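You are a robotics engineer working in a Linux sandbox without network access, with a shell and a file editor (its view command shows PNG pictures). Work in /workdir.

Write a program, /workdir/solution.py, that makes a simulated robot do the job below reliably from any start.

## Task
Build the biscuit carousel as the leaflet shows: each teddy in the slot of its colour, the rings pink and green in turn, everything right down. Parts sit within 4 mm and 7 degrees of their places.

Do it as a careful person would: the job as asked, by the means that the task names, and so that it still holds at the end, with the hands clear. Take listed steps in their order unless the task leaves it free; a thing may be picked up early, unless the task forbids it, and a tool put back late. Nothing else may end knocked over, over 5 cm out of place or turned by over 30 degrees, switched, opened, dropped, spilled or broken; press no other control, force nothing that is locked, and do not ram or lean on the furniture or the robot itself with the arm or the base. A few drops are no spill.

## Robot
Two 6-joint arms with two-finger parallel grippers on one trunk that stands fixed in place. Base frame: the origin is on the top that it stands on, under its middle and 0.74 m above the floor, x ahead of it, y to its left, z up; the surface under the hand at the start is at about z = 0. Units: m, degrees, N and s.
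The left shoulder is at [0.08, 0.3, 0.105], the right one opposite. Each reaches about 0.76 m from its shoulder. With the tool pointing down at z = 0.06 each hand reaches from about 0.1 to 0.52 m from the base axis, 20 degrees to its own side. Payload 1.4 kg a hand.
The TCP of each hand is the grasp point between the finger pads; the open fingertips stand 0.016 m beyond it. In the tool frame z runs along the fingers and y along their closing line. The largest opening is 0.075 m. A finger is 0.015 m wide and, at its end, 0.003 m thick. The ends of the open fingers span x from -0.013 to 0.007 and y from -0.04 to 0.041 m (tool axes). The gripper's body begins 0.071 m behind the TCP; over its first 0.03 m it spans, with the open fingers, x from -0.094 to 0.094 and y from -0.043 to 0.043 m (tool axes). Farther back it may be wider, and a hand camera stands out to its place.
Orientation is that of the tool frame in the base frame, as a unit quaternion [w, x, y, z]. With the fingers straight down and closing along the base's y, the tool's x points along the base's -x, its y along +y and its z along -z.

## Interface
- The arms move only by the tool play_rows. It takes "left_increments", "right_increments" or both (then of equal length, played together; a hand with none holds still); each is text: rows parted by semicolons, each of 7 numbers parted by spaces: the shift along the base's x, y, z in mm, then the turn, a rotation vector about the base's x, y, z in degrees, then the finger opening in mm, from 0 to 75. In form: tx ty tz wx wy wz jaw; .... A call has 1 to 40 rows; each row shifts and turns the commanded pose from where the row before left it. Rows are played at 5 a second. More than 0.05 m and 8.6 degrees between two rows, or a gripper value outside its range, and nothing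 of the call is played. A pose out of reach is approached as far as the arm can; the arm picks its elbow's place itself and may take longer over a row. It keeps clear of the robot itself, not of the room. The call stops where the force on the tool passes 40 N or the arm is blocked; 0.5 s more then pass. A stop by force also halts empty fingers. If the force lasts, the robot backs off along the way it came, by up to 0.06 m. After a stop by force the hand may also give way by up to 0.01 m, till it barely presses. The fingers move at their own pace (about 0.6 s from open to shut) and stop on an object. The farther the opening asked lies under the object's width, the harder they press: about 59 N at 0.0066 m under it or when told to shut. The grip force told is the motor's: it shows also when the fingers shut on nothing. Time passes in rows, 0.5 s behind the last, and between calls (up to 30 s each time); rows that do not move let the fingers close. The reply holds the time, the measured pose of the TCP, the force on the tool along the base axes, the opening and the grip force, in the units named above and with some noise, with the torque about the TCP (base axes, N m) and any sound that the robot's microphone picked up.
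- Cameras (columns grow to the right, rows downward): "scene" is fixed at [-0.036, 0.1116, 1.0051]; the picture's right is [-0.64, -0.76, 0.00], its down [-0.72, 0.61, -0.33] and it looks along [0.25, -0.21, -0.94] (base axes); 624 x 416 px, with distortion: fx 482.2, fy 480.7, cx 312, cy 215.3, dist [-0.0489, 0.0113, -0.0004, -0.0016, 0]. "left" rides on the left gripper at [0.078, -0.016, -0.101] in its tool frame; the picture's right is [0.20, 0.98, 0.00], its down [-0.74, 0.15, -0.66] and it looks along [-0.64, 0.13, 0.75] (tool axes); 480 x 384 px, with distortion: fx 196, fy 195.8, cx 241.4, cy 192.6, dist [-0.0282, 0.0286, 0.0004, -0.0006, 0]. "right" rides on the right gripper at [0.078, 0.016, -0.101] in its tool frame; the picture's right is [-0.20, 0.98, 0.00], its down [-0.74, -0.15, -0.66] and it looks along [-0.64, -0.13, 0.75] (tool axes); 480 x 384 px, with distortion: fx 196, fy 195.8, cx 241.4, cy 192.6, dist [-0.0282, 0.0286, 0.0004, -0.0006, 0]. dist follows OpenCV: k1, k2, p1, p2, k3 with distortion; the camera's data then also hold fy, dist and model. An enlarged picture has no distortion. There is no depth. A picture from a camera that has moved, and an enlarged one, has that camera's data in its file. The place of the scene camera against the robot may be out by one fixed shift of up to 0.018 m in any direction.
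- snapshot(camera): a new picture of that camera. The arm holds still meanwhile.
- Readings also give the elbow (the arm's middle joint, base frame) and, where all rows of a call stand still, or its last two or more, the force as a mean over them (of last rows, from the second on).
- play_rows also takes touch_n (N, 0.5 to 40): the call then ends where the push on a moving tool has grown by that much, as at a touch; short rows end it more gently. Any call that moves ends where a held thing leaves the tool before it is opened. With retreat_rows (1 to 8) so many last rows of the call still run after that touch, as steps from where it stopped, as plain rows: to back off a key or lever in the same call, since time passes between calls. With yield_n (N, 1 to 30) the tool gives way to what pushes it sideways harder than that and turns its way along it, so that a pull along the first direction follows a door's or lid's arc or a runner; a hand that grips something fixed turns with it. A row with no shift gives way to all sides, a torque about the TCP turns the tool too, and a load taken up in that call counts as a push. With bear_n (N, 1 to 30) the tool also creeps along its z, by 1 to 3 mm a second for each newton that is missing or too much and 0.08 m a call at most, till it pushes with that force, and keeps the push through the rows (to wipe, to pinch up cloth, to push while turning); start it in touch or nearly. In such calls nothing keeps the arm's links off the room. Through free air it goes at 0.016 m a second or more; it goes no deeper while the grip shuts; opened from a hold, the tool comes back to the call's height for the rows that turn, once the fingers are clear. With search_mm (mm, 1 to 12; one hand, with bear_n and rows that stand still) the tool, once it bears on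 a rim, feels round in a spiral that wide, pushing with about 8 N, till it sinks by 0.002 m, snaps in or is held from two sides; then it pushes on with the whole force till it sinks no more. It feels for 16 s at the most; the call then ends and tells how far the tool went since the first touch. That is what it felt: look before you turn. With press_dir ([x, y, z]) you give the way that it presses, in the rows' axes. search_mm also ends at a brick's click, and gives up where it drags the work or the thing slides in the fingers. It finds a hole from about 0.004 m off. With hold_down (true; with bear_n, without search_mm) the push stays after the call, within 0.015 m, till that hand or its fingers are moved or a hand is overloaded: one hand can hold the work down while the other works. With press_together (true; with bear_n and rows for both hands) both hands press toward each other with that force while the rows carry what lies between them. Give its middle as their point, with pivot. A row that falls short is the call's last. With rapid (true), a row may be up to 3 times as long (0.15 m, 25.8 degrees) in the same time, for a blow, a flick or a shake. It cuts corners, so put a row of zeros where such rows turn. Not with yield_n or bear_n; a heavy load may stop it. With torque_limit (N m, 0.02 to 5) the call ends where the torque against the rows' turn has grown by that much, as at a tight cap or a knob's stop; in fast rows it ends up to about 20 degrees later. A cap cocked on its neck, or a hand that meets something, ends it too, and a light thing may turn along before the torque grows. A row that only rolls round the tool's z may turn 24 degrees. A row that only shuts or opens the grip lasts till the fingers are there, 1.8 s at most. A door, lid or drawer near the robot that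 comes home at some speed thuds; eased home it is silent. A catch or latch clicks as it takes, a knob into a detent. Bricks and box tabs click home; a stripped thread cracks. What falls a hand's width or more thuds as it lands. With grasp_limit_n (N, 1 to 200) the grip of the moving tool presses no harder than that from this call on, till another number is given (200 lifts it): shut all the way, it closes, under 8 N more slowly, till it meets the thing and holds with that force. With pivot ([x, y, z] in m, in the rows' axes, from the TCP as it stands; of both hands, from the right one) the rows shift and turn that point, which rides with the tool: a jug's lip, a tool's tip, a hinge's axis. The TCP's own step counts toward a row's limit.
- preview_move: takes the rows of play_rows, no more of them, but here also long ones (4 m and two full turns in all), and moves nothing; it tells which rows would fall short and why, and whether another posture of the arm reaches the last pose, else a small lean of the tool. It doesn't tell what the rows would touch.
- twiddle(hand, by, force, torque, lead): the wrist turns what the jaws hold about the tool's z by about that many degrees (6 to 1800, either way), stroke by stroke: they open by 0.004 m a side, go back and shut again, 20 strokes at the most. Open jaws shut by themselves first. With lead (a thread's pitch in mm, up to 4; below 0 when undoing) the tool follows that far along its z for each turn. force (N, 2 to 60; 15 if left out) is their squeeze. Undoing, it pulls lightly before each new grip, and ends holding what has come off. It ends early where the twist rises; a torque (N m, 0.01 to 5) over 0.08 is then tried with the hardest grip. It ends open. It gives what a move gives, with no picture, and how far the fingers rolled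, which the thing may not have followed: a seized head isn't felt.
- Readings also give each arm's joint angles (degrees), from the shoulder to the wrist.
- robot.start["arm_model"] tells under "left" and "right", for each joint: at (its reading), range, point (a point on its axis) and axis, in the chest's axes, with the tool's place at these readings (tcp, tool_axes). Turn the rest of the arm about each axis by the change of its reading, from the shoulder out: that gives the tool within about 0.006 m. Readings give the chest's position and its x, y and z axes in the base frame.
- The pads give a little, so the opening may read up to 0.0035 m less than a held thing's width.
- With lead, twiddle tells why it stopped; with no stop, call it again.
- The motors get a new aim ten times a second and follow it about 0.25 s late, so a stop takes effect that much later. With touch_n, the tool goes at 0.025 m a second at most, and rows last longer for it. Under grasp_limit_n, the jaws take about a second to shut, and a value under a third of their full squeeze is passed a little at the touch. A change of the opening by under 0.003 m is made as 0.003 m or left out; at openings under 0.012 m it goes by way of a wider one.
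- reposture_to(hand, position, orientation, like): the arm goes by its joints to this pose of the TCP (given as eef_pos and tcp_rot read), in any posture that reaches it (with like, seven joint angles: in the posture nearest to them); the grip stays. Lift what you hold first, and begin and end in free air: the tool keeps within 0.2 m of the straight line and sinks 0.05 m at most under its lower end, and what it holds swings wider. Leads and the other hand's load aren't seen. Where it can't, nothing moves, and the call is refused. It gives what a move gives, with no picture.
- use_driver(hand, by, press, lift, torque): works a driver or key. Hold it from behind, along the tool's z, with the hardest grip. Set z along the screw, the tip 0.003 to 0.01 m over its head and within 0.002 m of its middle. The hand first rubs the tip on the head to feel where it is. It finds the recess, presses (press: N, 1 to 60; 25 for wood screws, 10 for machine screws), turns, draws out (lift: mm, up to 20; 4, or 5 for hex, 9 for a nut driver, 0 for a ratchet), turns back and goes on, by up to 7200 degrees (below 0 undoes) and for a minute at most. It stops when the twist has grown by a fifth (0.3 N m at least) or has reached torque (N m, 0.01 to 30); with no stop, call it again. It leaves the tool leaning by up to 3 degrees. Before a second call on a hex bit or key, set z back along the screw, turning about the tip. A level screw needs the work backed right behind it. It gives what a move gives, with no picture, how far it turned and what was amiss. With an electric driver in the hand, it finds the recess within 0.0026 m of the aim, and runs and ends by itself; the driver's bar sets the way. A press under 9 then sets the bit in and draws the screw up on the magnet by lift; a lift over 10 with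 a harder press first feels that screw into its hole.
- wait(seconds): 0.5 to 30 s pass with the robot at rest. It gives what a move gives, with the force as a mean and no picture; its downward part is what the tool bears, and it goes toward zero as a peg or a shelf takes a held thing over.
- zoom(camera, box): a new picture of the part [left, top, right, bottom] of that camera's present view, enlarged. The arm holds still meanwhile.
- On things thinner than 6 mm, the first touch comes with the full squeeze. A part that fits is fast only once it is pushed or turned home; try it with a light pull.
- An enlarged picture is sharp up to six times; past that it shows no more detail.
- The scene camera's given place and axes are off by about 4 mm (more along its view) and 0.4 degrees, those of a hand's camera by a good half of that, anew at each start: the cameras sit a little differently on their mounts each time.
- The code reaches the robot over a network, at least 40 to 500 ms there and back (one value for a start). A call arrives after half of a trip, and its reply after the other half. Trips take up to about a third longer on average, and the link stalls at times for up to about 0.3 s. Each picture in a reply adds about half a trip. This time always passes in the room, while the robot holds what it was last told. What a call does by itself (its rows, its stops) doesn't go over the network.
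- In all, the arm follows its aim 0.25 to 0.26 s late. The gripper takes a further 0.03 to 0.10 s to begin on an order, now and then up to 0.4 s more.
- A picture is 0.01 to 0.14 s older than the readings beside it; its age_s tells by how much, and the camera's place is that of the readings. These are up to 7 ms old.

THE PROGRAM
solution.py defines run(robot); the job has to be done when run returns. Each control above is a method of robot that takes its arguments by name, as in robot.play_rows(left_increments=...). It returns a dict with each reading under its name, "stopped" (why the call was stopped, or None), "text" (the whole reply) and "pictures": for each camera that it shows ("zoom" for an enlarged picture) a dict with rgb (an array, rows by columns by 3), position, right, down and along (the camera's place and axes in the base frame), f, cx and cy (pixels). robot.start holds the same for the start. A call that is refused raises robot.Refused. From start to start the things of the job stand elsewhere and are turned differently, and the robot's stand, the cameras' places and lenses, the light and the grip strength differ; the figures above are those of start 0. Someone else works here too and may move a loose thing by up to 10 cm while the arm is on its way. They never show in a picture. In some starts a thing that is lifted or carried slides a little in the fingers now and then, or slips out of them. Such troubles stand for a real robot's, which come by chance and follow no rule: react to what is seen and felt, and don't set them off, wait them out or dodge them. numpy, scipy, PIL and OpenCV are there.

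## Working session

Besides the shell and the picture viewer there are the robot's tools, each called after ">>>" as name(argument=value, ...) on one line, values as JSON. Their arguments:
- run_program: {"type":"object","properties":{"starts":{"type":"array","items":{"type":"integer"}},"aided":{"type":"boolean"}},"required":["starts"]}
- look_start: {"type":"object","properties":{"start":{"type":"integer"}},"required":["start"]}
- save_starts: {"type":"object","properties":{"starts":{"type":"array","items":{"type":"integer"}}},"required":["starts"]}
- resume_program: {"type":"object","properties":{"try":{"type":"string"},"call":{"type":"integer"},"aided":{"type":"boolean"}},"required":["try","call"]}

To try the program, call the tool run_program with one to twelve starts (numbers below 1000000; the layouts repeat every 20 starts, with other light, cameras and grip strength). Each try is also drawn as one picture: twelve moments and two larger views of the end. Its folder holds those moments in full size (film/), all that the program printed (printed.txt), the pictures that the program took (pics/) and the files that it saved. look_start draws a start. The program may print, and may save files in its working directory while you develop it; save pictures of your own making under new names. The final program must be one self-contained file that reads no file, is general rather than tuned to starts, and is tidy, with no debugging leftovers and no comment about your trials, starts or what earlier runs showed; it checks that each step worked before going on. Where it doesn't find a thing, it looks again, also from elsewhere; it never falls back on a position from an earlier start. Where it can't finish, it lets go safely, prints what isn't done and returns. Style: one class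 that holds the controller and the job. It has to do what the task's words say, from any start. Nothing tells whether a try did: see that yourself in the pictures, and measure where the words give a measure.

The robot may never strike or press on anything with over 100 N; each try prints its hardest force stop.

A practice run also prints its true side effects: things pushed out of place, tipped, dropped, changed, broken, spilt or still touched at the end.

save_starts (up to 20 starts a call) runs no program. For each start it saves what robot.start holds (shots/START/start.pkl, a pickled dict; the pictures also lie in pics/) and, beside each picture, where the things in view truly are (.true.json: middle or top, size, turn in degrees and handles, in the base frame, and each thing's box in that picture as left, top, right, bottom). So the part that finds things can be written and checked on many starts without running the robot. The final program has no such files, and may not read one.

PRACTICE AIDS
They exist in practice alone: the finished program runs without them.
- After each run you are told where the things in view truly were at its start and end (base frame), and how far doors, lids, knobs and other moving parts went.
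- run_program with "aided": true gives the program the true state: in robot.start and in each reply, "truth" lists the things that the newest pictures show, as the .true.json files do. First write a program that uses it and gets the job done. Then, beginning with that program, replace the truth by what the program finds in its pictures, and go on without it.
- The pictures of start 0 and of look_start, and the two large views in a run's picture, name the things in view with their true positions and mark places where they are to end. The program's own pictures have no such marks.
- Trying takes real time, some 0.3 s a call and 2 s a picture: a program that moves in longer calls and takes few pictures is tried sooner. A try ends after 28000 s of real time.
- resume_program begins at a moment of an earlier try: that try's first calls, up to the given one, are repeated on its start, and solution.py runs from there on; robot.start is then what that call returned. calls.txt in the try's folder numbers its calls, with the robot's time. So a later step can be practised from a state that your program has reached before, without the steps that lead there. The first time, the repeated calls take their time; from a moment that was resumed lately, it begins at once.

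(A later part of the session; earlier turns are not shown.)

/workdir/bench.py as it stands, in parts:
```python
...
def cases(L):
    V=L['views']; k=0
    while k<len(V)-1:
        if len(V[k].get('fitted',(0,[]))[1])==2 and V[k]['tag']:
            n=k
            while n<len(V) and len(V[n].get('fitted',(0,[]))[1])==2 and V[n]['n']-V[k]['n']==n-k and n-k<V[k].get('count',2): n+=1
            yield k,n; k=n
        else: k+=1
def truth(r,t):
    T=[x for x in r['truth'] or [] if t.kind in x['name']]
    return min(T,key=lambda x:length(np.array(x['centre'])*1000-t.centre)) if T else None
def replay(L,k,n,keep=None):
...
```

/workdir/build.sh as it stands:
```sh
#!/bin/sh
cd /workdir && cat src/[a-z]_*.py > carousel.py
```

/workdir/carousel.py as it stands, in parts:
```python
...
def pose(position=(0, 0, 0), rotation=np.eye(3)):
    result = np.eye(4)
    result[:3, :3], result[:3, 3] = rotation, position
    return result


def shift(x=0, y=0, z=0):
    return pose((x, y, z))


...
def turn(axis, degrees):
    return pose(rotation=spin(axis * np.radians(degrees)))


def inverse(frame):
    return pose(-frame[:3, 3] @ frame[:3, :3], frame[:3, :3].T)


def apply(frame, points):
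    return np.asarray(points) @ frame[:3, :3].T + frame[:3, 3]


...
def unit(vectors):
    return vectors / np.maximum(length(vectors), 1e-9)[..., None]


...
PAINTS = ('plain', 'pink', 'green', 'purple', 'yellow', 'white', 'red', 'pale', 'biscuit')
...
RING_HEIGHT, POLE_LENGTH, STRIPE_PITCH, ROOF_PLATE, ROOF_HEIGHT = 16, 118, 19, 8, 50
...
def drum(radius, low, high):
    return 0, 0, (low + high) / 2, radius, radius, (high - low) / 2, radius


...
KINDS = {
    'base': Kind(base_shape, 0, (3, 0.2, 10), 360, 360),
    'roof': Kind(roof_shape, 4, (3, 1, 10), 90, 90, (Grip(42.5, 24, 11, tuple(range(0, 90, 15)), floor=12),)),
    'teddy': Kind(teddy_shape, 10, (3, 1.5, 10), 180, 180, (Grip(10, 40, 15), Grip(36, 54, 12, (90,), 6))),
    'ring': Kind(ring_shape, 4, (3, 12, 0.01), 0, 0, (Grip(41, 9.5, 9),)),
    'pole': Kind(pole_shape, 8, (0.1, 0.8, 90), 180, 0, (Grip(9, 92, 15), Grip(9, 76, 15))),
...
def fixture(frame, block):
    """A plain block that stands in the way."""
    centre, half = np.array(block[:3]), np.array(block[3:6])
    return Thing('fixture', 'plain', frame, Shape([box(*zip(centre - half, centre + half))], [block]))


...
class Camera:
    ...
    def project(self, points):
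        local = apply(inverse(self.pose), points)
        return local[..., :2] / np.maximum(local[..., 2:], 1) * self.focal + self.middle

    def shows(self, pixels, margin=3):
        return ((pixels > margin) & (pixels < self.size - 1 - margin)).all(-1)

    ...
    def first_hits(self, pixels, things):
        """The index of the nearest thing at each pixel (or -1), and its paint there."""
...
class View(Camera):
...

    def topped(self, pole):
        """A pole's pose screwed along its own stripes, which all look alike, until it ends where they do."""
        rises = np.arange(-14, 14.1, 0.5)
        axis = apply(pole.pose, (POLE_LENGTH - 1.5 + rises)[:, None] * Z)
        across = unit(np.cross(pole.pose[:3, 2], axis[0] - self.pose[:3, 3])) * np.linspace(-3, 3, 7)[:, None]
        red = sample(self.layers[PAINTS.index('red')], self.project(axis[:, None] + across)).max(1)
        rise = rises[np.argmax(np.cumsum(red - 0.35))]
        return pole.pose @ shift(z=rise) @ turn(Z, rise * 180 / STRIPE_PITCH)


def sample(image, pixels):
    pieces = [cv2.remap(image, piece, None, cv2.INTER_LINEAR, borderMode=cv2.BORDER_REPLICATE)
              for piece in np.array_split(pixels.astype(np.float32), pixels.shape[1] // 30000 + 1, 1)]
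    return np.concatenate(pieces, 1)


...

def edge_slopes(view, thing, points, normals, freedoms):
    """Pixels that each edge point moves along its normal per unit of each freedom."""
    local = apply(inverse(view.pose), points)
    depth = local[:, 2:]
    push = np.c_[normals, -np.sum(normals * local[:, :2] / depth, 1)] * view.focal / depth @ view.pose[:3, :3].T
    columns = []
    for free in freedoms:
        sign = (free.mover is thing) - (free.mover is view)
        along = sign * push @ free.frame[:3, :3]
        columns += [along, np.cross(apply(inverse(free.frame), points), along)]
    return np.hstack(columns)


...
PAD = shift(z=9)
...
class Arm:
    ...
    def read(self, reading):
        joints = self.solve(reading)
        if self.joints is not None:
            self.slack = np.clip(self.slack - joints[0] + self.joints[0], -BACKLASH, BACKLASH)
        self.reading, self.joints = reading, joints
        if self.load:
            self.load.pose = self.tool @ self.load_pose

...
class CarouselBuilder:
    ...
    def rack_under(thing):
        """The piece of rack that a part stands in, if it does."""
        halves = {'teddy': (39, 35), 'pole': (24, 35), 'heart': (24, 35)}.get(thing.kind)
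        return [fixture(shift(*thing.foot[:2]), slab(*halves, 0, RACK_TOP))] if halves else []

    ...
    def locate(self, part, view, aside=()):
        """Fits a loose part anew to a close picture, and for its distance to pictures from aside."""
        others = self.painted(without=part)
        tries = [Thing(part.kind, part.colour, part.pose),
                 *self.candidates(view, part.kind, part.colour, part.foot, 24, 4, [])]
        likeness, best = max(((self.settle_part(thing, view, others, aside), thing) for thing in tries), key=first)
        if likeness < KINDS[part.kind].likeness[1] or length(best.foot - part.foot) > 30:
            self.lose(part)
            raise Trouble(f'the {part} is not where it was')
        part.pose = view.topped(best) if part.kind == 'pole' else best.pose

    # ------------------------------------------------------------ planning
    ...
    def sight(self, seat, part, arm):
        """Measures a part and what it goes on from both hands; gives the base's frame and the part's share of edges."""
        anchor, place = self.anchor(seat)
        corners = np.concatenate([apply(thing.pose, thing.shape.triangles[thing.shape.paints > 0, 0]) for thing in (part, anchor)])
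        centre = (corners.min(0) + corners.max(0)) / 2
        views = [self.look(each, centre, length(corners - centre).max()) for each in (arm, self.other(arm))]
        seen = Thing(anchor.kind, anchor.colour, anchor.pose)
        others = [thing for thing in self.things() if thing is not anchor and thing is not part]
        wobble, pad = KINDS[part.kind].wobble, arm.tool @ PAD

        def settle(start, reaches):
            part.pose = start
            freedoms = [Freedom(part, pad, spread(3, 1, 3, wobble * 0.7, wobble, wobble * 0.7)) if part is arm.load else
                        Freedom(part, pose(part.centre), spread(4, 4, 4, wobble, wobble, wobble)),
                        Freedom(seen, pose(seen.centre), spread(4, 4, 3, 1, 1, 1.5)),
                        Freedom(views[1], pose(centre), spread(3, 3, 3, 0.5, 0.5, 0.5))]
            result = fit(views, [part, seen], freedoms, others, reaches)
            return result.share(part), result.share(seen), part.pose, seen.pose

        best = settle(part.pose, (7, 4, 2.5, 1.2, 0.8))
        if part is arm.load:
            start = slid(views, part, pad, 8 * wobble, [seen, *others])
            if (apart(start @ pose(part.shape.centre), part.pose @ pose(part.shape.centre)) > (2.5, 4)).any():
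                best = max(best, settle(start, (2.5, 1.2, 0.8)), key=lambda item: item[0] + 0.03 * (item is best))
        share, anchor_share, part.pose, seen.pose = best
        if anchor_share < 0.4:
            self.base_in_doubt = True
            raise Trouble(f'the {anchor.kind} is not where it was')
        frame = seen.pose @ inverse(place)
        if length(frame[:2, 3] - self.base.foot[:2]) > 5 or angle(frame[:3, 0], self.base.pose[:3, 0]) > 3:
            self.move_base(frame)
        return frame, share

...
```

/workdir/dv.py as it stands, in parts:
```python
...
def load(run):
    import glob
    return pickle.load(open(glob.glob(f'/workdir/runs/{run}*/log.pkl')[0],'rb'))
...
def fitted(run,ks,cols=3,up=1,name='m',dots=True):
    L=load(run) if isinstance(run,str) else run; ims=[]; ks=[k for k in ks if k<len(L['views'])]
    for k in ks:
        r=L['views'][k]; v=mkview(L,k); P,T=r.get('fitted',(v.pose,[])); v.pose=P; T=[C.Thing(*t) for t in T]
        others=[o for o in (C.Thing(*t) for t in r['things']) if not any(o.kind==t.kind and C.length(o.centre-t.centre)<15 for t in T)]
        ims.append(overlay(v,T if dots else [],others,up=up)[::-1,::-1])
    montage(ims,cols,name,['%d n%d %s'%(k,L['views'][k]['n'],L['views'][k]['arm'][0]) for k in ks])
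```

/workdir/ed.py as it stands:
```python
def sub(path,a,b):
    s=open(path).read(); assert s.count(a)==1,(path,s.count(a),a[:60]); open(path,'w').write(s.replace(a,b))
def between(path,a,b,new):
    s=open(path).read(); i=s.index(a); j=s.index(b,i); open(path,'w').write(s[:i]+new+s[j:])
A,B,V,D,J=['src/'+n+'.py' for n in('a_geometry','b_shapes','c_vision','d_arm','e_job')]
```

View /workdir/v/m.png

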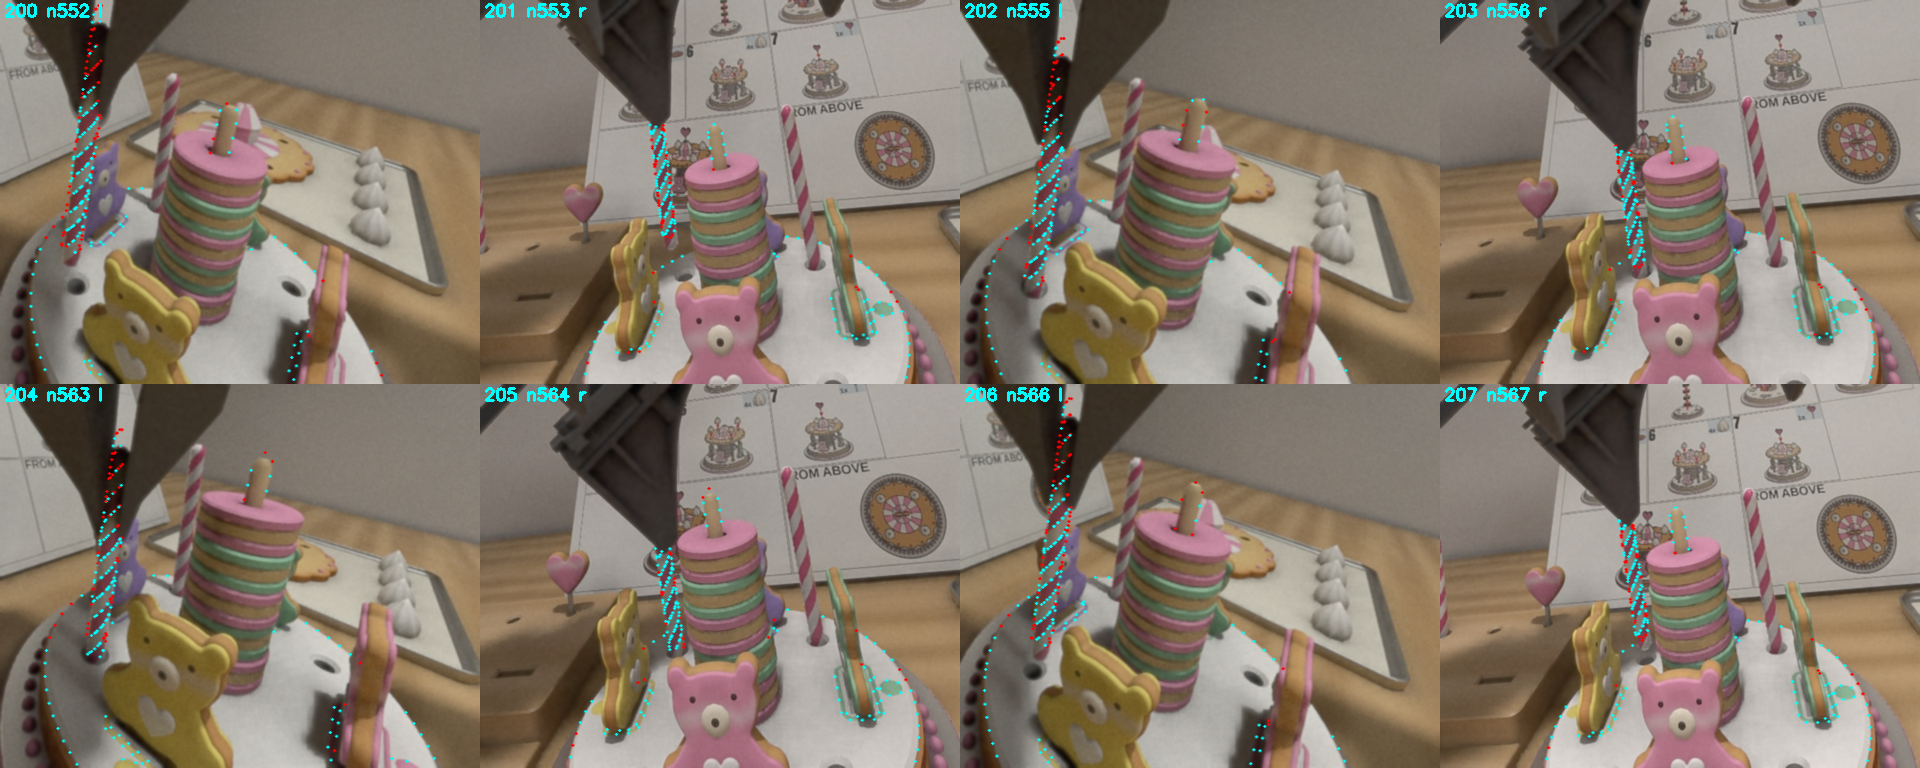

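```bash
cd /workdir; export OMP_NUM_THREADS=1 OPENBLAS_NUM_THREADS=1; python3 - <<'E'
from ed import *
between(V,"\n    def topped(self, pole):","\n\ndef sample(","")
sub(V,"def edge_slopes(",'''def screwed(views, pole, guess, others):
    """A pole's pose screwed along its own stripes, which all look alike, until its ends are where they end."""
    rises = np.arange(-20, 20.1, 0.5)
    votes = -0.2 * abs(rises - apply(inverse(pole.pose), guess[:3, 3])[2])
    rod = fixture(pole.pose, drum(4, -25, POLE_LENGTH + 25))
    for view, (end, way) in product(views, ((FOOT_END, -1), (POLE_LENGTH - 1.5, 1))):
        axis = apply(pole.pose, (end + rises)[:, None] * Z)
        across = unit(np.cross(pole.pose[:3, 2], axis[0] - view.pose[:3, 3])) * np.linspace(-3, 3, 7)[:, None]
        pixels = view.project(axis[:, None] + across)
        visible = view.shows(pixels[:, 3]) & (view.first_hits(pixels[:, 3], [rod, *others, *view.robot])[0] == 0)
        votes += way * np.cumsum((sample(view.layers[PAINTS.index('red')], pixels).max(1) - 0.35) * visible)
    rise = rises[votes.argmax()]
    return pole.pose @ shift(z=rise) @ turn(Z, rise * 180 / STRIPE_PITCH)


FOOT_END = 0


def edge_slopes(''')
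sub(J,"""        part.pose = view.topped(best) if part.kind == 'pole' else best.pose
""","""        part.pose = screwed([view], best, best.pose, others + self.rack_under(best)) if part.kind == 'pole' else best.pose
""")
sub(J,"        wobble, pad = KINDS[part.kind].wobble, arm.tool @ PAD\n","        wobble, pad, guess = KINDS[part.kind].wobble, arm.tool @ PAD, part.pose\n")
sub(J,"""        share, anchor_share, part.pose, seen.pose = best
""","""        share, anchor_share, part.pose, seen.pose = best
        if part.kind == 'pole':
            part.pose = screwed(views, part, guess, [seen, *others])
""")
E
./build.sh; cat > pb.py <<'E'
import sys, bench, dv, numpy as np, carousel as C
from carousel import *
sc0=C.screwed
def sc(views,pole,guess,others):
    global info
    info=[]
    rises=np.arange(-20,20.1,.5); rod=fixture(pole.pose,drum(4,-25,143))
    for view,(end,way) in product(views,((C.FOOT_END,-1),(116.5,1))):
        axis=apply(pole.pose,(end+rises)[:,None]*Z); across=unit(np.cross(pole.pose[:3,2],axis[0]-view.pose[:3,3]))*np.linspace(-3,3,7)[:,None]
        px=view.project(axis[:,None]+across); vis=view.shows(px[:,3])&(view.first_hits(px[:,3],[rod,*others,*view.robot])[0]==0)
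        v=way*np.cumsum((sample(view.layers[6],px).max(1)-0.35)*vis); k=v.argmax()
        info.append(rises[k] if 2<k<78 and vis[k-3:k+3].all() else np.nan)
    r=sc0(views,pole,guess,others); info=np.array(info)-apply(inverse(pole.pose),r[:3,3])[2]; return r
C.screwed=sc
for run in sys.argv[1:]:
    L=dv.load(run); cnt=0
    for k,n in bench.cases(L):
        if 'pole' not in L['views'][k]['tag']: continue
        cnt+=1
        if cnt>18: break
        keep={}; r=bench.replay(L,k,n,keep)
        if not keep: print(r); continue
        part=keep['part']; tp=bench.truth(L['views'][k],part) or bench.truth(L['views'][k+1],part)
        e=tp and apply(inverse(keep['frame']),part.centre)[2]-tp['centre'][2]*1000
        print(run[-1],r[0],r[2],r[3],'dz',e and round(e,1),'ends',e and (info+e).round(1))
E
python3 pb.py 031_start7 > o1.txt & python3 pb.py 031_start8 031_start5; wait; cat o1.txt
```

```text
8 183 H 0.76 dz -2.4 ends [  nan -13.9  -3.4   nan]
8 185 H 0.78 dz -1.9 ends [  nan -15.4  -2.4   nan]
8 187 H 0.78 dz -19.2 ends [nan nan nan nan]
8 189 - 0.79 dz 0.5 ends [ nan -0.   nan  0.5]
8 194 H 0.74 dz -0.4 ends [ -0.9 -12.4  -0.4   nan]
8 196 H 0.72 dz -0.7 ends [  nan -12.7  -0.7   nan]
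8 198 H 0.73 dz -13.6 ends [  nan -14.1   nan   nan]
8 200 - 0.77 dz 0.9 ends [nan 0.4 nan 0.4]
8 205 H 0.76 dz -1.5 ends [ -0.5 -13.   -2.    nan]
8 207 H 0.77 dz -1.3 ends [ -0.8 -14.3   nan   nan]
8 209 H 0.76 dz -12.2 ends [  nan -12.2   nan   nan]
8 211 - 0.80 dz 0.7 ends [16.2  0.2  nan  1.2]
8 216 H 0.69 dz -0.5 ends [ -1. -16.   5.  nan]
8 218 H 0.69 dz -0.9 ends [ -0.9 -15.4  -0.9   nan]
8 220 H 0.67 dz 2.9 ends [  nan -15.1   nan   nan]
8 222 - 0.72 dz 4.5 ends [ nan 12.5  nan  0.5]
5 299 H 0.76 dz -0.6 ends [ -0.6 -14.1  -1.1   nan]
5 301 H 0.73 dz -13.0 ends [  nan -13.5   nan   nan]
5 303 H 0.74 dz 2.2 ends [  nan -12.8   nan   nan]
5 305 - 0.75 dz 0.4 ends [ nan -0.1  nan 11.9]
5 310 H 0.79 dz -0.2 ends [  nan -13.2  -0.7   nan]
5 312 H 0.82 dz -1.0 ends [ nan -13.  -1.  nan]
5 314 H 0.78 dz -14.6 ends [  nan -15.1   nan   nan]
5 316 - 0.84 dz 1.5 ends [nan 1.  nan 5.5]
5 321 H 0.79 dz -0.7 ends [-0.7  nan  7.3  nan]
5 323 H 0.74 dz -1.4 ends [-1.9  nan  7.1  nan]
5 325 H 0.78 dz 2.0 ends [ nan -14.  nan  nan]
5 327 - 0.77 dz 11.6 ends [ nan 12.1  nan  0.6]
5 332 H 0.76 dz -0.1 ends [-0.1  nan -1.1  1.9]
5 334 H 0.72 dz 0.2 ends [-0.3  nan  4.2  1.2]
5 336 H 0.69 dz 1.9 ends [nan nan nan 1.9]
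5 338 - 0.77 dz 0.4 ends [nan 0.4 nan 0.9]
7 189 H 0.74 dz -1.0 ends [  nan -10.5   6.5   nan]
7 191 H 0.72 dz -1.1 ends [-2.1 -9.6  6.9  nan]
7 193 H 0.70 dz -9.6 ends [  nan -10.1   nan   nan]
7 195 - 0.72 dz 0.7 ends [ nan  1.2  nan -1.3]
7 200 H 0.66 dz -0.0 ends [-0.5  nan  1.   nan]
7 202 H 0.72 dz -12.8 ends [nan nan nan nan]
7 204 H 0.74 dz 7.8 ends [ nan  nan 19.3  nan]
7 206 H 0.67 dz -0.2 ends [-1.2  nan  0.8  nan]
7 208 H 0.71 dz -0.5 ends [-2.5  nan  1.   nan]
7 210 H 0.70 dz 8.1 ends [ nan  nan 19.1  nan]
7 212 H 0.67 dz 0.4 ends [-1.1  nan  0.9  nan]
7 214 H 0.73 dz 0.7 ends [-0.8  nan  1.7  nan]
7 216 H 0.74 dz 8.4 ends [ nan  nan 19.4  nan]
7 218 H 0.70 dz 0.6 ends [-0.9  nan  1.1  nan]
7 220 H 0.70 dz 0.0 ends [nan nan 1.5 nan]
7 222 H 0.71 dz 8.4 ends [ nan  nan 19.4  nan]
7 224 H 0.68 dz -0.3 ends [-0.8  nan  0.7  nan]
7 226 H 0.73 dz -1.0 ends [nan nan -0. nan]
```

```bash
cd /workdir; export OMP_NUM_THREADS=1 OPENBLAS_NUM_THREADS=1; python3 - <<'E'
from ed import *
between(V,"def screwed(","def edge_slopes(",'''def screwed(views, pole, guess, others, held=False):
    """A pole's pose screwed along its own stripes, which all look alike, until its free end is where they end."""
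    end, way = (-0.5, -1) if held else (POLE_LENGTH - 1.5, 1)
    rises = np.arange(-20, 20.1, 0.5)
    axis = apply(pole.pose, (end + rises)[:, None] * Z)
    rod = fixture(pole.pose, drum(4, -25, POLE_LENGTH + 25))
    votes = -0.25 * abs(rises - apply(inverse(pole.pose), guess[:3, 3])[2])
    for view in views:
        across = unit(np.cross(pole.pose[:3, 2], axis[0] - view.pose[:3, 3])) * np.linspace(-3.6, 3.6, 9)[:, None]
        pixels = view.project(axis[:, None] + across)
        visible = view.shows(pixels[:, 4]) & (view.first_hits(pixels[:, 4], [rod, *others, *view.robot])[0] == 0)
        red = sample(view.layers[PAINTS.index('red')], pixels).max(1)
        votes += way * np.cumsum(np.minimum(red - 0.35, 0.35) * visible)
    rise = rises[votes.argmax()]
    return pole.pose @ shift(z=rise) @ turn(Z, rise * 180 / STRIPE_PITCH)


''')
sub(J,"part.pose = screwed(views, part, guess, [seen, *others])","part.pose = screwed(views, part, guess, [seen, *others], part is arm.load)")
s=open('pb.py').read(); i=s.index('sc0='); j=s.index('for run in'); s=s[:i]+s[j:]
s=s.replace("""        print(run[-1],r[0],r[2],r[3],'dz',e and round(e,1),'ends',e and (info+e).round(1))""","""        print('%s%s%.1f'%(r[0],r[2]+':',e or 99),end=' ')""")
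open('pb.py','w').write(s)
E
./build.sh; python3 pb.py 031_start7 > o1.txt & python3 pb.py 031_start8 031_start5; wait; echo; cat o1.txt; echo; grep -n "PLAN\|Trying\|STOPPED\|MOVEBASE\|INSPECT\|SOUND" runs/031_start5/dev.txt | cut -c1-150 | sed -n '10,75p' | grep -v INSPECT
```

```text
183H:-1.9 185H:-1.4 187H:0.8 189-:0.5 194H:0.1 196H:-0.2 198H:0.9 200-:0.9 205H:-0.5 207H:-0.8 209H:1.8 211-:0.7 216H:0.5 218H:0.1 220H:2.9 222-:1.5 299H:-0.1 301H:1.5 303H:2.2 305-:0.4 310H:0.3 312H:-0.5 314H:0.9 316-:1.5 321H:-0.2 323H:-0.9 325H:2.0 327-:1.1 332H:-0.1 334H:0.2 336H:3.4 338-:0.4 
189H:1.0 191H:1.4 193H:1.4 195-:0.7 200H:0.5 202H:-0.8 204H:7.8 206H:0.8 208H:0.5 210H:8.1 212H:0.9 214H:1.2 216H:8.4 218H:1.1 220H:1.0 222H:8.4 224H:0.7 226H:-0.5 
69:[205 t411] PLAN pink ring left cost 9 tilt 24 width 42 short 0 posts 3
93:[242 t468] PLAN green ring left cost 10 tilt 24 width 42 short 0 posts 3
97:   STOPPED stopped in row 2 (left hand): the held thing left the tool; the commanded pose is now the measured one
115:[280 t525] PLAN pink ring left cost 10 tilt 24 width 42 short 0 posts 3
119:   STOPPED stopped in row 2 (left hand): the held thing left the tool; the commanded pose is now the measured one
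120:Trying again: the fingers did not meet the pink ring.
129:[340 t612] PLAN pink ring left cost 10 tilt 24 width 42 short 0 posts 3
151:[382 t678] PLAN purple teddy left cost 15 tilt 24 width 10 short 0 posts 3
171:[414 t718] PLAN yellow teddy left cost 13 tilt 12 width 10 short 0 posts 3
191:[446 t763] PLAN green teddy left cost 14 tilt 24 width 36 short 0 posts 3
196:   STOPPED stopped in row 1 (left hand): the held thing left the tool; the commanded pose is now the measured one
197:Trying again: the left arm stopped: stopped in row 1 (left hand): the held thing left the tool; the commanded pose is now the measured one.
200:[469 t800] PLAN green teddy left cost 16 tilt 24 width 10 short 0 posts 3
259:Trying again: the green teddy does not go in.
261:[549 t916] PLAN green teddy left cost 9 tilt 43 width 9 short 0 posts 3
302:[594 t965] PLAN pink teddy left cost 13 tilt 24 width 36 short 0 posts 3
306:   STOPPED stopped in row 2 (left hand): the held thing left the tool; the commanded pose is now the measured one
344:Trying again: the pink teddy lies otherwise in the fingers than planned.
346:[657 t1050] PLAN pink teddy left cost 8 tilt 33 width 33 short 0 posts 3
385:Trying again: the pink teddy lies otherwise in the fingers than planned.
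387:[704 t1107] PLAN pink teddy left cost 4 tilt 49 width 32 short 0 posts 3
417:Trying again: the pink teddy lies otherwise in the fingers than planned.
419:[741 t1153] PLAN pink teddy left cost 9 tilt 59 width 32 short 0 posts 3
435:[759 t1177] PLAN red pole left cost 7 tilt 35 width 9 short 0 posts 3
439:   STOPPED stopped in row 2 (left hand): the held thing left the tool; the commanded pose is now the measured one
455:[793 t1232] MOVEBASE [-4.7 -1.7 -1.1 -0.2  0.   1.6] TRUE [348.   6.  65.] yaw -89.0 tilt 0
461:[797 t1236] PLAN red pole left cost 7 tilt 35 width 9 short 0 posts 3
484:[832 t1289] PLAN red pole left cost 6 tilt 35 width 9 short 0 posts 3
505:[866 t1338] PLAN red pole left cost 7 tilt 35 width 9 short 0 posts 3
529:[903 t1390] PLAN pink roof right cost 7 tilt 24 width 42 short 0 posts 3
553:[943 t1448] PLAN pale meringue left cost 15 tilt 45 width 22 short 0 posts 0
554:[943 t1448] PLAN pale meringue right cost 16 tilt 24 width 22 short 0 posts 3
559:[963 t1488] MOVEBASE [-0.6  0.3 -2.3  0.4  0.6 90.6] TRUE [348.   6.  65.] yaw -89.0 tilt 0
563:[968 t1507] MOVEBASE [-0.7 -0.4 -2.2  0.4  0.3 89.9] TRUE [348.   6.  65.] yaw -89.0 tilt 0
566:Trying again: the right arm did not get where it was sent.
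574:Trying again: no arm can bring a pale meringue to its seat.
580:[1036 t1736] PLAN pale meringue left cost 14 tilt 35 width 22 short 0 posts 0
581:[1036 t1736] PLAN pale meringue right cost 16 tilt 24 width 22 short 0 posts 1
582:Trying again: the right arm did not get where it was sent.
584:[1047 t1766] PLAN pale meringue left cost 14 tilt 35 width 22 short 0 posts 0
585:[1047 t1766] PLAN pale meringue right cost 16 tilt 24 width 22 short 0 posts 1
586:Trying again: the right arm did not get where it was sent.
588:[1057 t1795] PLAN pale meringue left cost 14 tilt 35 width 22 short 0 posts 0
589:[1057 t1795] PLAN pale meringue right cost 16 tilt 24 width 22 short 0 posts 1
590:Trying again: the right arm did not get where it was sent.
592:[1067 t1824] PLAN pale meringue left cost 14 tilt 35 width 22 short 0 posts 0
593:[1067 t1824] PLAN pale meringue right cost 16 tilt 24 width 22 short 0 posts 1
594:Trying again: the right arm did not get where it was sent.
```

```bash
cd /workdir; export OMP_NUM_THREADS=1 OPENBLAS_NUM_THREADS=1; sed -n '191,228p;302,326p' runs/031_start5/dev.txt | cut -c1-200; python3 - <<'E'
import dv,re
L=dv.load('031_start5')
ks=[k for k,v in enumerate(L['views']) if 484<v['n']<506]; k2=[k for k,v in enumerate(L['views']) if 610<v['n']<632]
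print(ks,k2); dv.fitted(L,ks[-4:]+k2[2:6],4)
E
```

```text
[446 t763] PLAN green teddy left cost 14 tilt 24 width 36 short 0 posts 3
[450 t773]  locate v178 teddy like 0.81 [401.6 347.1  41.3] moved [-0.   2.   1.6 -0.2 -0.1 -0.5] TRUE [401. 345.  42.] yaw -90.0 tilt 0
[452 t776]  locate v179 teddy like 0.77 [402.7 345.7  40.6] moved [-1.6 -1.1 -0.6  0.   0.3  0.1] TRUE [401. 345.  42.] yaw -90.0 tilt 0
[455 t780]  locate v180 teddy like 0.76 [402.6 346.2  40.4] moved [ 0.6  0.2 -0.2  0.1 -0.1  0.1] TRUE [401. 345.  42.] yaw -90.0 tilt 0
[459 t785]  held width 35.4 force 49.9 steps 3
   STOPPED stopped in row 1 (left hand): the held thing left the tool; the commanded pose is now the measured one
Trying again: the left arm stopped: stopped in row 1 (left hand): the held thing left the tool; the commanded pose is now the measured one.
[460 t786] RECOVER [('left', 'green teddy', 0.0, 36.0), ('right', 'None', 0.0, 75.0)]
[469 t800] stock v181 NO teddy 0.64 0.58 [409. 347.] e12; teddy 0.53 0.59 [409. 347.] e13;
[469 t800] PLAN green teddy left cost 16 tilt 24 width 10 short 0 posts 3
[473 t813]  locate v184 teddy like 0.76 [402.6 349.1  38.5] moved [ 0.8  6.7  5.6 -0.3 -0.8  2.7] TRUE [401. 345.  42.] yaw -90.0 tilt 1
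[475 t817]  locate v185 teddy like 0.73 [400.3 348.8  40.5] moved [ 0.4  1.9  2.  -0.6 -1.2  1.4] TRUE [401. 345.  42.] yaw -90.0 tilt 1
[478 t820]  locate v186 teddy like 0.65 [400.5 348.7  40.9] moved [-0.3 -0.2  0.4  0.1  0.2 -0.4] TRUE [401. 345.  42.] yaw -90.0 tilt 1
[484 t832]  held width 9.8 force 9.1 steps 4
[489 t848]  sight v187 teddy 0.74/264 0.89/230; part [ 1.3  1.2 -2.1 -1.1  1.8 -2.4] base [-0.7  0.9  0.4 -0.1 -0.   0.1] TRUE [348. -50.  74.] yaw 180.0 tilt 0
[489 t848]    above [-3.1  1.3 27. ]
     g[ 1.3 -1.  -6. ] miss [0.2 0.7 0.1] Fz 0.8 sq 8.9
[492 t850]  sight v189 teddy 0.77/266 0.88/222; part [ 0.9  0.2 -0.1 -0.5  0.7 -1.2] base [-0.8  0.5  0.3 -0.  -0.1 -0. ] TRUE [350. -50.  68.] yaw 177.0 tilt 2
[492 t850]    above [-0.9  1.2 20.9]
     g[ 0.  -1.  -2.9] miss [ 0.9  0.6 -0.1] Fz 0.7 sq 8.9
     g[-0.8 -0.6  0.1] miss [-0.7  1.7 -1.2] Fz -1.5 sq 9.3
     g[ 0.5 -1.5  1.2] miss [ 1.  -1.  -0.7] Fz -1.0 sq 9.1
     g[-0.8  1.   0.7] miss [-1.7  0.5 -1.9] Fz -0.2 sq 8.6
     T[ 1.4 -0.4 -5.1] miss [ 0.2  0.8 -1.7] Fz 1.4 sq 8.8
     T[-0.3 -0.8 -2.8] miss [0.3 0.7 2.6] Fz 4.5 sq 9.1
     T[-0.6 -1.3 -7.1] miss [0.9 1.1 6.1] Fz 5.5 sq 9.3
     T[-0.9 -1.6 -9.6] miss [1.6 0.9 7.8] Fz 7.4 sq 8.3
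[502 t862]  sight v191 teddy 0.75/269 0.85/188; part [ 0.   0.5 -1.2 -0.9  2.3 -1.1] base [-1.3  0.1 -2.   0.1  0.2  0.1] TRUE [350. -50.  57.] yaw 176.0 tilt 2
[502 t862]    above [-1.   1.3  9.9]
[505 t864]  sight v193 teddy 0.73/262 0.86/224; part [ 0.3 -0.4 -0.5  0.6 -0.7  0.9] base [-0.9  0.3  0.1 -0.1 -0.  -0.1] TRUE [347. -51.  72.] yaw 176.0 tilt 1
[505 t864]    above [-3.9  0.5 24.9]
     g[ 2.8 -0.5 -3.9] miss [-2.5  0.4 -0.8] Fz 0.0 sq 9.4
[508 t867]  sight v195 teddy 0.74/262 0.86/210; part [ 0.5 -0.2 -0.1  0.1 -0.   0.1] base [-0.8  0.6  0.2 -0.  -0.  -0.1] TRUE [347. -51.  67.] yaw 175.0 tilt 2
[508 t867]    above [-3.2 -0.  19.9]
     g[ 4.4  0.3 -1.9] miss [ 1.   0.8 -1.5] Fz 0.6 sq 8.7
     g[-0.8 -0.8  1.5] miss [-2.2  1.4 -4.6] Fz -1.1 sq 9.3
     g[ 1.5 -1.   4.6] miss [-0.8 -0.2 -2.2] Fz -0.3 sq 9.2
     g[0.7 0.3 2.2] miss [-1.3  0.9 -0.4] Fz -1.7 sq 9.6
[594 t965] PLAN pink teddy left cost 13 tilt 24 width 36 short 0 posts 3
[598 t976]  locate v231 teddy like 0.89 [402.1 224.5  41.4] moved [-0.9  1.   1.   0.  -0.5  1.1] TRUE [401. 225.  42.] yaw -90.0 tilt 0
[600 t980]  locate v232 teddy like 0.87 [402.5 226.   40.7] moved [ 1.5 -0.4 -0.7 -0.1  0.2 -0.6] TRUE [401. 225.  42.] yaw -90.0 tilt 0
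[603 t984]  locate v233 teddy like 0.83 [402.5 225.9  40.5] moved [-0.2  0.  -0.2  0.1  0.   0. ] TRUE [401. 225.  42.] yaw -90.0 tilt 0
   STOPPED stopped in row 2 (left hand): the held thing left the tool; the commanded pose is now the measured one
[612 t996]  held width 33.0 force 9.6 steps 8
[616 t1003]  sight v234 teddy 0.66/313 0.84/227; part [-0.2  1.6 -0.8  2.8  0.7  2.2] base [ 0.5  1.4 -0.6  0.  -0.1  0.1] TRUE [290.   7.  74.] yaw -91.0 tilt 1
[616 t1003]    above [-2.6 -0.4 27.3]
     g[ 1.7 -1.9 -6.4] miss [-0.6  0.4  0. ] Fz -1.7 sq 9.4
[619 t1006]  sight v236 teddy 0.67/313 0.82/220; part [ 0.5  0.3 -0.1  1.6 -0.1  0.8] base [-0.6  0.5 -0.4  0.1 -0.1 -0.1] TRUE [293.   8.  68.] yaw -87.0 tilt 1
[619 t1006]    above [ 0.1  0.4 20.7]
     g[-0.3 -1.6 -2.8] miss [ 0.8 -0.3 -0.5] Fz -1.6 sq 9.8
     T[-0.8  0.1 -6.5] miss [ 0.1 -0.7 -0.7] Fz 2.4 sq 9.3
     T[ 0.1  1.1 -3.7] miss [ 0.1 -1.1  3.5] Fz 3.3 sq 8.9
     T[ 0.2  1.8 -8. ] miss [ 5.2 -7.3  3.8] Fz 4.1 sq 8.8
     T[-8.3 10.9 -7.3] miss [  9.2 -11.7   7. ] Fz 2.6 sq 9.6
[626 t1014]  sight v238 teddy 0.63/308 0.83/209; part [-0.   0.5 -2.8 -3.2  3.9  3.9] base [-0.9  1.2 -0.3  0.2 -0.  -0.1] TRUE [294.   5.  54.] yaw -88.0 tilt 6
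[626 t1014]    above [-0.  -1.8  7.9]
[629 t1017]  sight v240 teddy 0.66/308 0.86/216; part [-0.1 -0.1  0.5 -1.  -0.4  0.4] base [-0.4  0.2  0.3  0.1 -0.1 -0.1] TRUE [292.   9.  71.] yaw -88.0 tilt 7
[629 t1017]    above [-2.   3.6 24. ]
     g[ 0.1 -0.1 -2.8] miss [-0.2  0.6 -1.1] Fz -0.5 sq 9.1
[632 t1020]  sight v242 teddy 0.70/309 0.84/223; part [ 0.1 -0.   0.3 -0.   0.  -0.1] base [-0.   0.2  0.1  0.1 -0.3 -0. ] TRUE [292.   7.  67.] yaw -86.0 tilt 3
[632 t1020]    above [-0.6  0.5 20. ]
     g[-0.4  0.  -2. ] miss [0.2 0.9 0.8] Fz 1.1 sq 9.0
     T[-0.  -0.9 -7.8] miss [-0.5 -1.3 -0.2] Fz 0.3 sq 9.2
[187, 188, 189, 190, 191, 192, 193, 194] [234, 235, 236, 237, 238, 239, 240, 241, 242]
```

View /workdir/v/m.png

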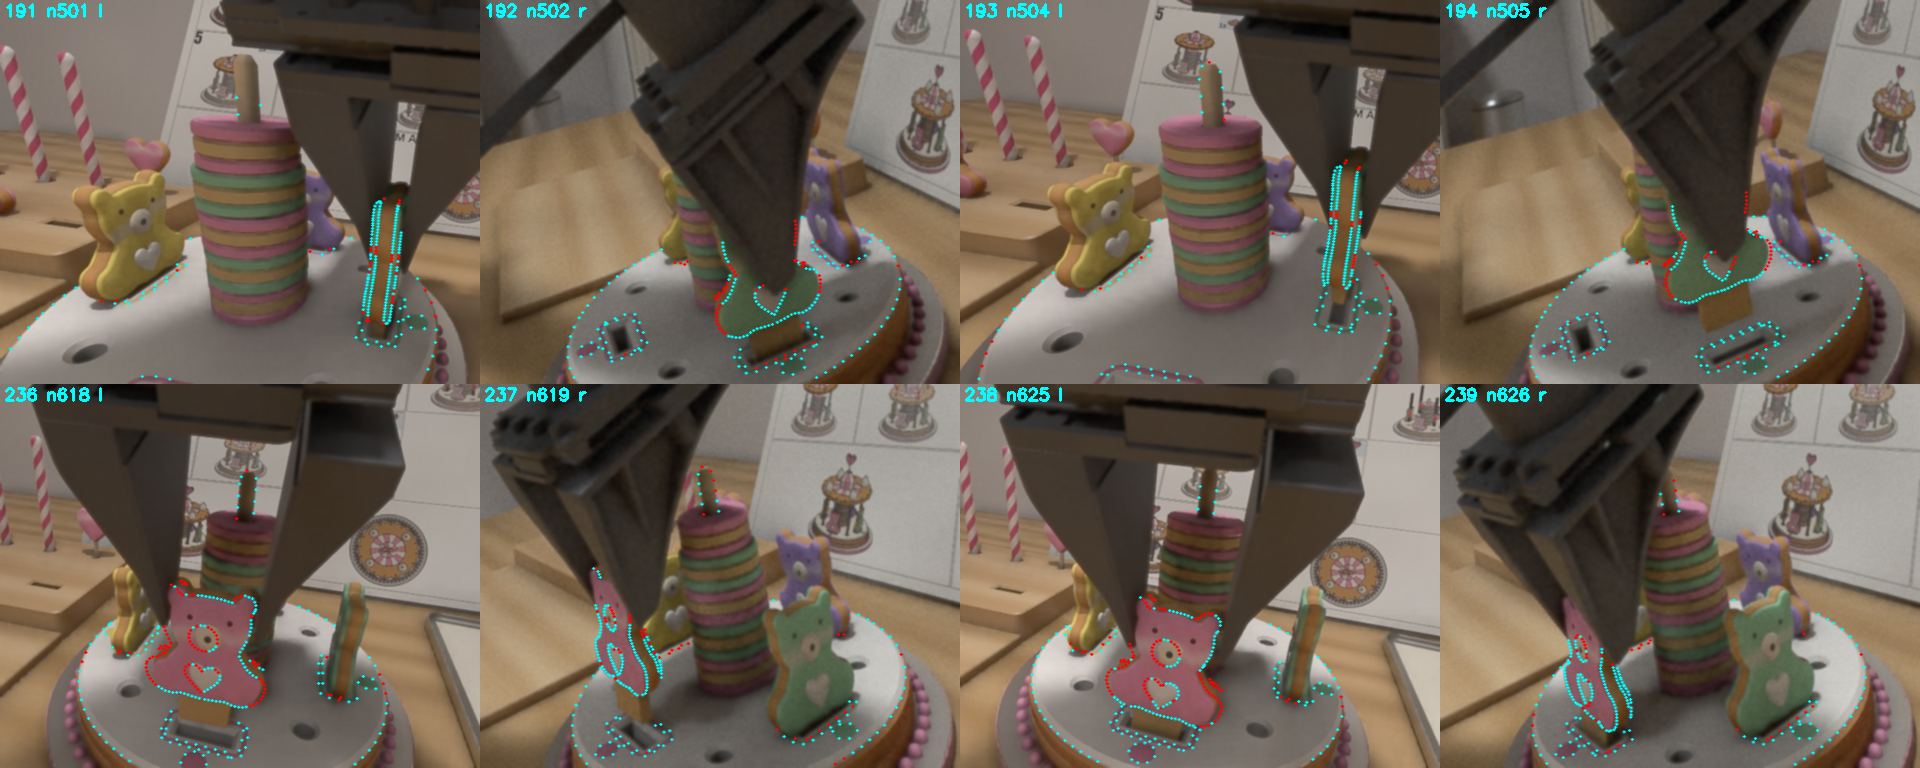

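```bash
cd /workdir; for r in 031_start5 031_start7 031_start8 031_start6 031_start2; do echo $r; grep -h "held width\|sight v[0-9]* \(teddy\|heart\)\|PLAN.*teddy" runs/$r/dev.txt | awk '/PLAN/{n=0; t=1; print $4,$6,$9,$10,$11,$12} /held/{if(t)print "  ",$3,$4,$5,$6,$7; t=0} /sight/{if(n++<2)print}' | sed -E 's/.*teddy ([0-9.]+)\/.*part (\[[^]]*\]) base \[[^]]* ([-0-9.]+) *\] TRUE \[[^]]*\]/    \1 \2 b\3/' | head -24; done
```

```text
031_start5
purple left tilt 24 width 10
   held width 9.8 force 10.0
    0.68 [ 0.6 -0.3 -1.2  0.3 -1.2  0.7] b0.1 yaw -90.0 tilt 1
    0.66 [-0.1 -0.4 -0.1 -0.3  0.3  0.1] b0.1 yaw -89.0 tilt 1
yellow left tilt 12 width 10
   held width 9.8 force 10.3
    0.77 [ 0.  -0.1  0.  -0.2  0.   0.5] b0. yaw 0.0 tilt 1
    0.79 [ 0.4 -0.1  0.1  0.   0.1 -0. ] b0.1 yaw 0.0 tilt 1
green left tilt 24 width 36
   held width 35.4 force 49.9
green left tilt 24 width 10
   held width 9.8 force 9.1
    0.74 [ 1.3  1.2 -2.1 -1.1  1.8 -2.4] b0.1 yaw 180.0 tilt 0
    0.77 [ 0.9  0.2 -0.1 -0.5  0.7 -1.2] b-0. yaw 177.0 tilt 2
green left tilt 43 width 9
    0.72 [ 0.7 -0.1 -0.7 -0.   0.7  0.2] b0. yaw 176.0 tilt 1
    0.72 [ 0.1  0.1 -0.1  0.3 -0.2  0.1] b0.2 yaw 176.0 tilt 1
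pink left tilt 24 width 36
   held width 33.0 force 9.6
    0.66 [-0.2  1.6 -0.8  2.8  0.7  2.2] b0.1 yaw -91.0 tilt 1
    0.67 [ 0.5  0.3 -0.1  1.6 -0.1  0.8] b-0.1 yaw -87.0 tilt 1
pink left tilt 33 width 33
    0.65 [ 0.9 -0.4 -1.   1.1  1.   0.1] b-0. yaw -85.0 tilt 4
    0.71 [ 0.1  0.5  0.  -0.8 -0.  -0.2] b-0.1 yaw -85.0 tilt 5
031_start7
purple right tilt 24 width 10
   held width 7.3 force 45.3
purple right tilt 24 width 36
   held width 36.3 force 9.8
    0.69 [ 0.3 -0.  -3.1 -1.2 -1.2 -1.9] b-0.1 yaw -89.0 tilt 0
    0.69 [ 0.3 -0.1 -0.1 -0.1 -0.3 -0.6] b-0. yaw -92.0 tilt 1
green left tilt 58 width 10
green right tilt 35 width 10
   held width 7.2 force 38.5
    0.57 [ 0.2  0.5 -0.5  1.8  0.6  1.3] b-0.1 yaw -180.0 tilt 1
    0.59 [ 1.2 -0.5  0.2  0.6 -0.5  0.7] b0. yaw -178.0 tilt 1
yellow left tilt 45 width 10
   held width 9.1 force 12.8
    0.74 [ 0.9  0.4  2.5 -0.7 -1.3  0.1] b-0. yaw 0.0 tilt 2
    0.76 [ 0.1  0.5 -0.1 -0.1  0.   0.1] b-0.2 yaw 0.0 tilt 1
pink left tilt 45 width 10
   held width 9.4 force 14.9
    0.83 [ 1.1 -0.5 -0.9  0.2 -0.8  0.3] b-0.3 yaw -90.0 tilt 0
    0.79 [ 0.2 -0.5 -0.2 -0.   0.1 -0.2] b-0.2 yaw -89.0 tilt 1
031_start8
purple left tilt 12 width 10
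   held width 8.4 force 50.8
purple left tilt 12 width 7
    0.52 [-0.9  0.8 -2.4 -1.5 -0.8  0.6] b0.2 yaw -89.0 tilt 2
    0.47 [ 0.  -1.2  0.1  0.3 -0.5  1.7] b0.2 yaw -89.0 tilt 1
green left tilt 24 width 10
   held width 9.7 force 11.8
    0.84 [-0.3  0.6 -2.  -0.1  0.6 -1. ] b0.2 yaw -179.0 tilt 1
    0.80 [ 0.4  0.1  0.1 -0.1  0.4 -0.2] b0.1 yaw 180.0 tilt 1
yellow left tilt 12 width 10
   held width 9.7 force 9.9
    0.78 [ 1.   0.2 -1.6 -0.1  0.2 -0.8] b-0. yaw -178.0 tilt 0
    0.79 [-0.1 -0.2  0.4  0.   1.  -0.4] b-0. yaw -180.0 tilt 0
pink left tilt 24 width 36
   held width 32.5 force 11.7
    0.66 [ 0.4  1.6 -0.6  5.3 -1.   4.7] b0.3 yaw -89.0 tilt 1
    0.58 [-0.2 -0.2  0.1  0.6 -0.2  1. ] b0.1 yaw -83.0 tilt 2
pink left tilt 32 width 32
    0.57 [ 1.2 -0.8 -1.6 -0.5 -2.6 -5.4] b0.1 yaw -79.0 tilt 3
    0.69 [ 0.1  0.4 -0.2 -6.   0.1 -0.6] b0.1 yaw -85.0 tilt 5
   held width 8.2 force 9.7
031_start6
purple right tilt 35 width 10
   held width 7.0 force 51.0
purple left tilt 24 width 10
   held width 7.2 force 14.7
    0.48 [ 0.4  0.4 -1.9 -0.8  1.   0.6] b-0.1 yaw -95.0 tilt 0
    0.55 [ 1.6  0.6 -1.1 -1.   0.7 -0.4] b-0.1 yaw -95.0 tilt 2
yellow left tilt 12 width 10
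   held width 8.4 force 59.0
yellow left tilt 24 width 10
   held width 6.0 force 47.2
yellow left tilt 24 width 5
    0.49 [ 2.  -1.1 -4.9 -1.5  1.8 -2.3] b0.3 yaw -5.0 tilt 0
    0.48 [ 0.2  0.5  0.5 -0.3  0.9 -0.6] b0. yaw -7.0 tilt 2
green left tilt 24 width 36
   held width 36.2 force 9.6
    0.84 [ 2.3  0.4 -1.5  0.  -1.3 -0.4] b-0.1 yaw 175.0 tilt 1
    0.86 [ 0.3  0.3  0.3 -0.2  0.3  0.2] b-0.3 yaw 175.0 tilt 1
pink left tilt 45 width 10
   held width 7.0 force 52.3
pink left tilt 35 width 36
031_start2
```

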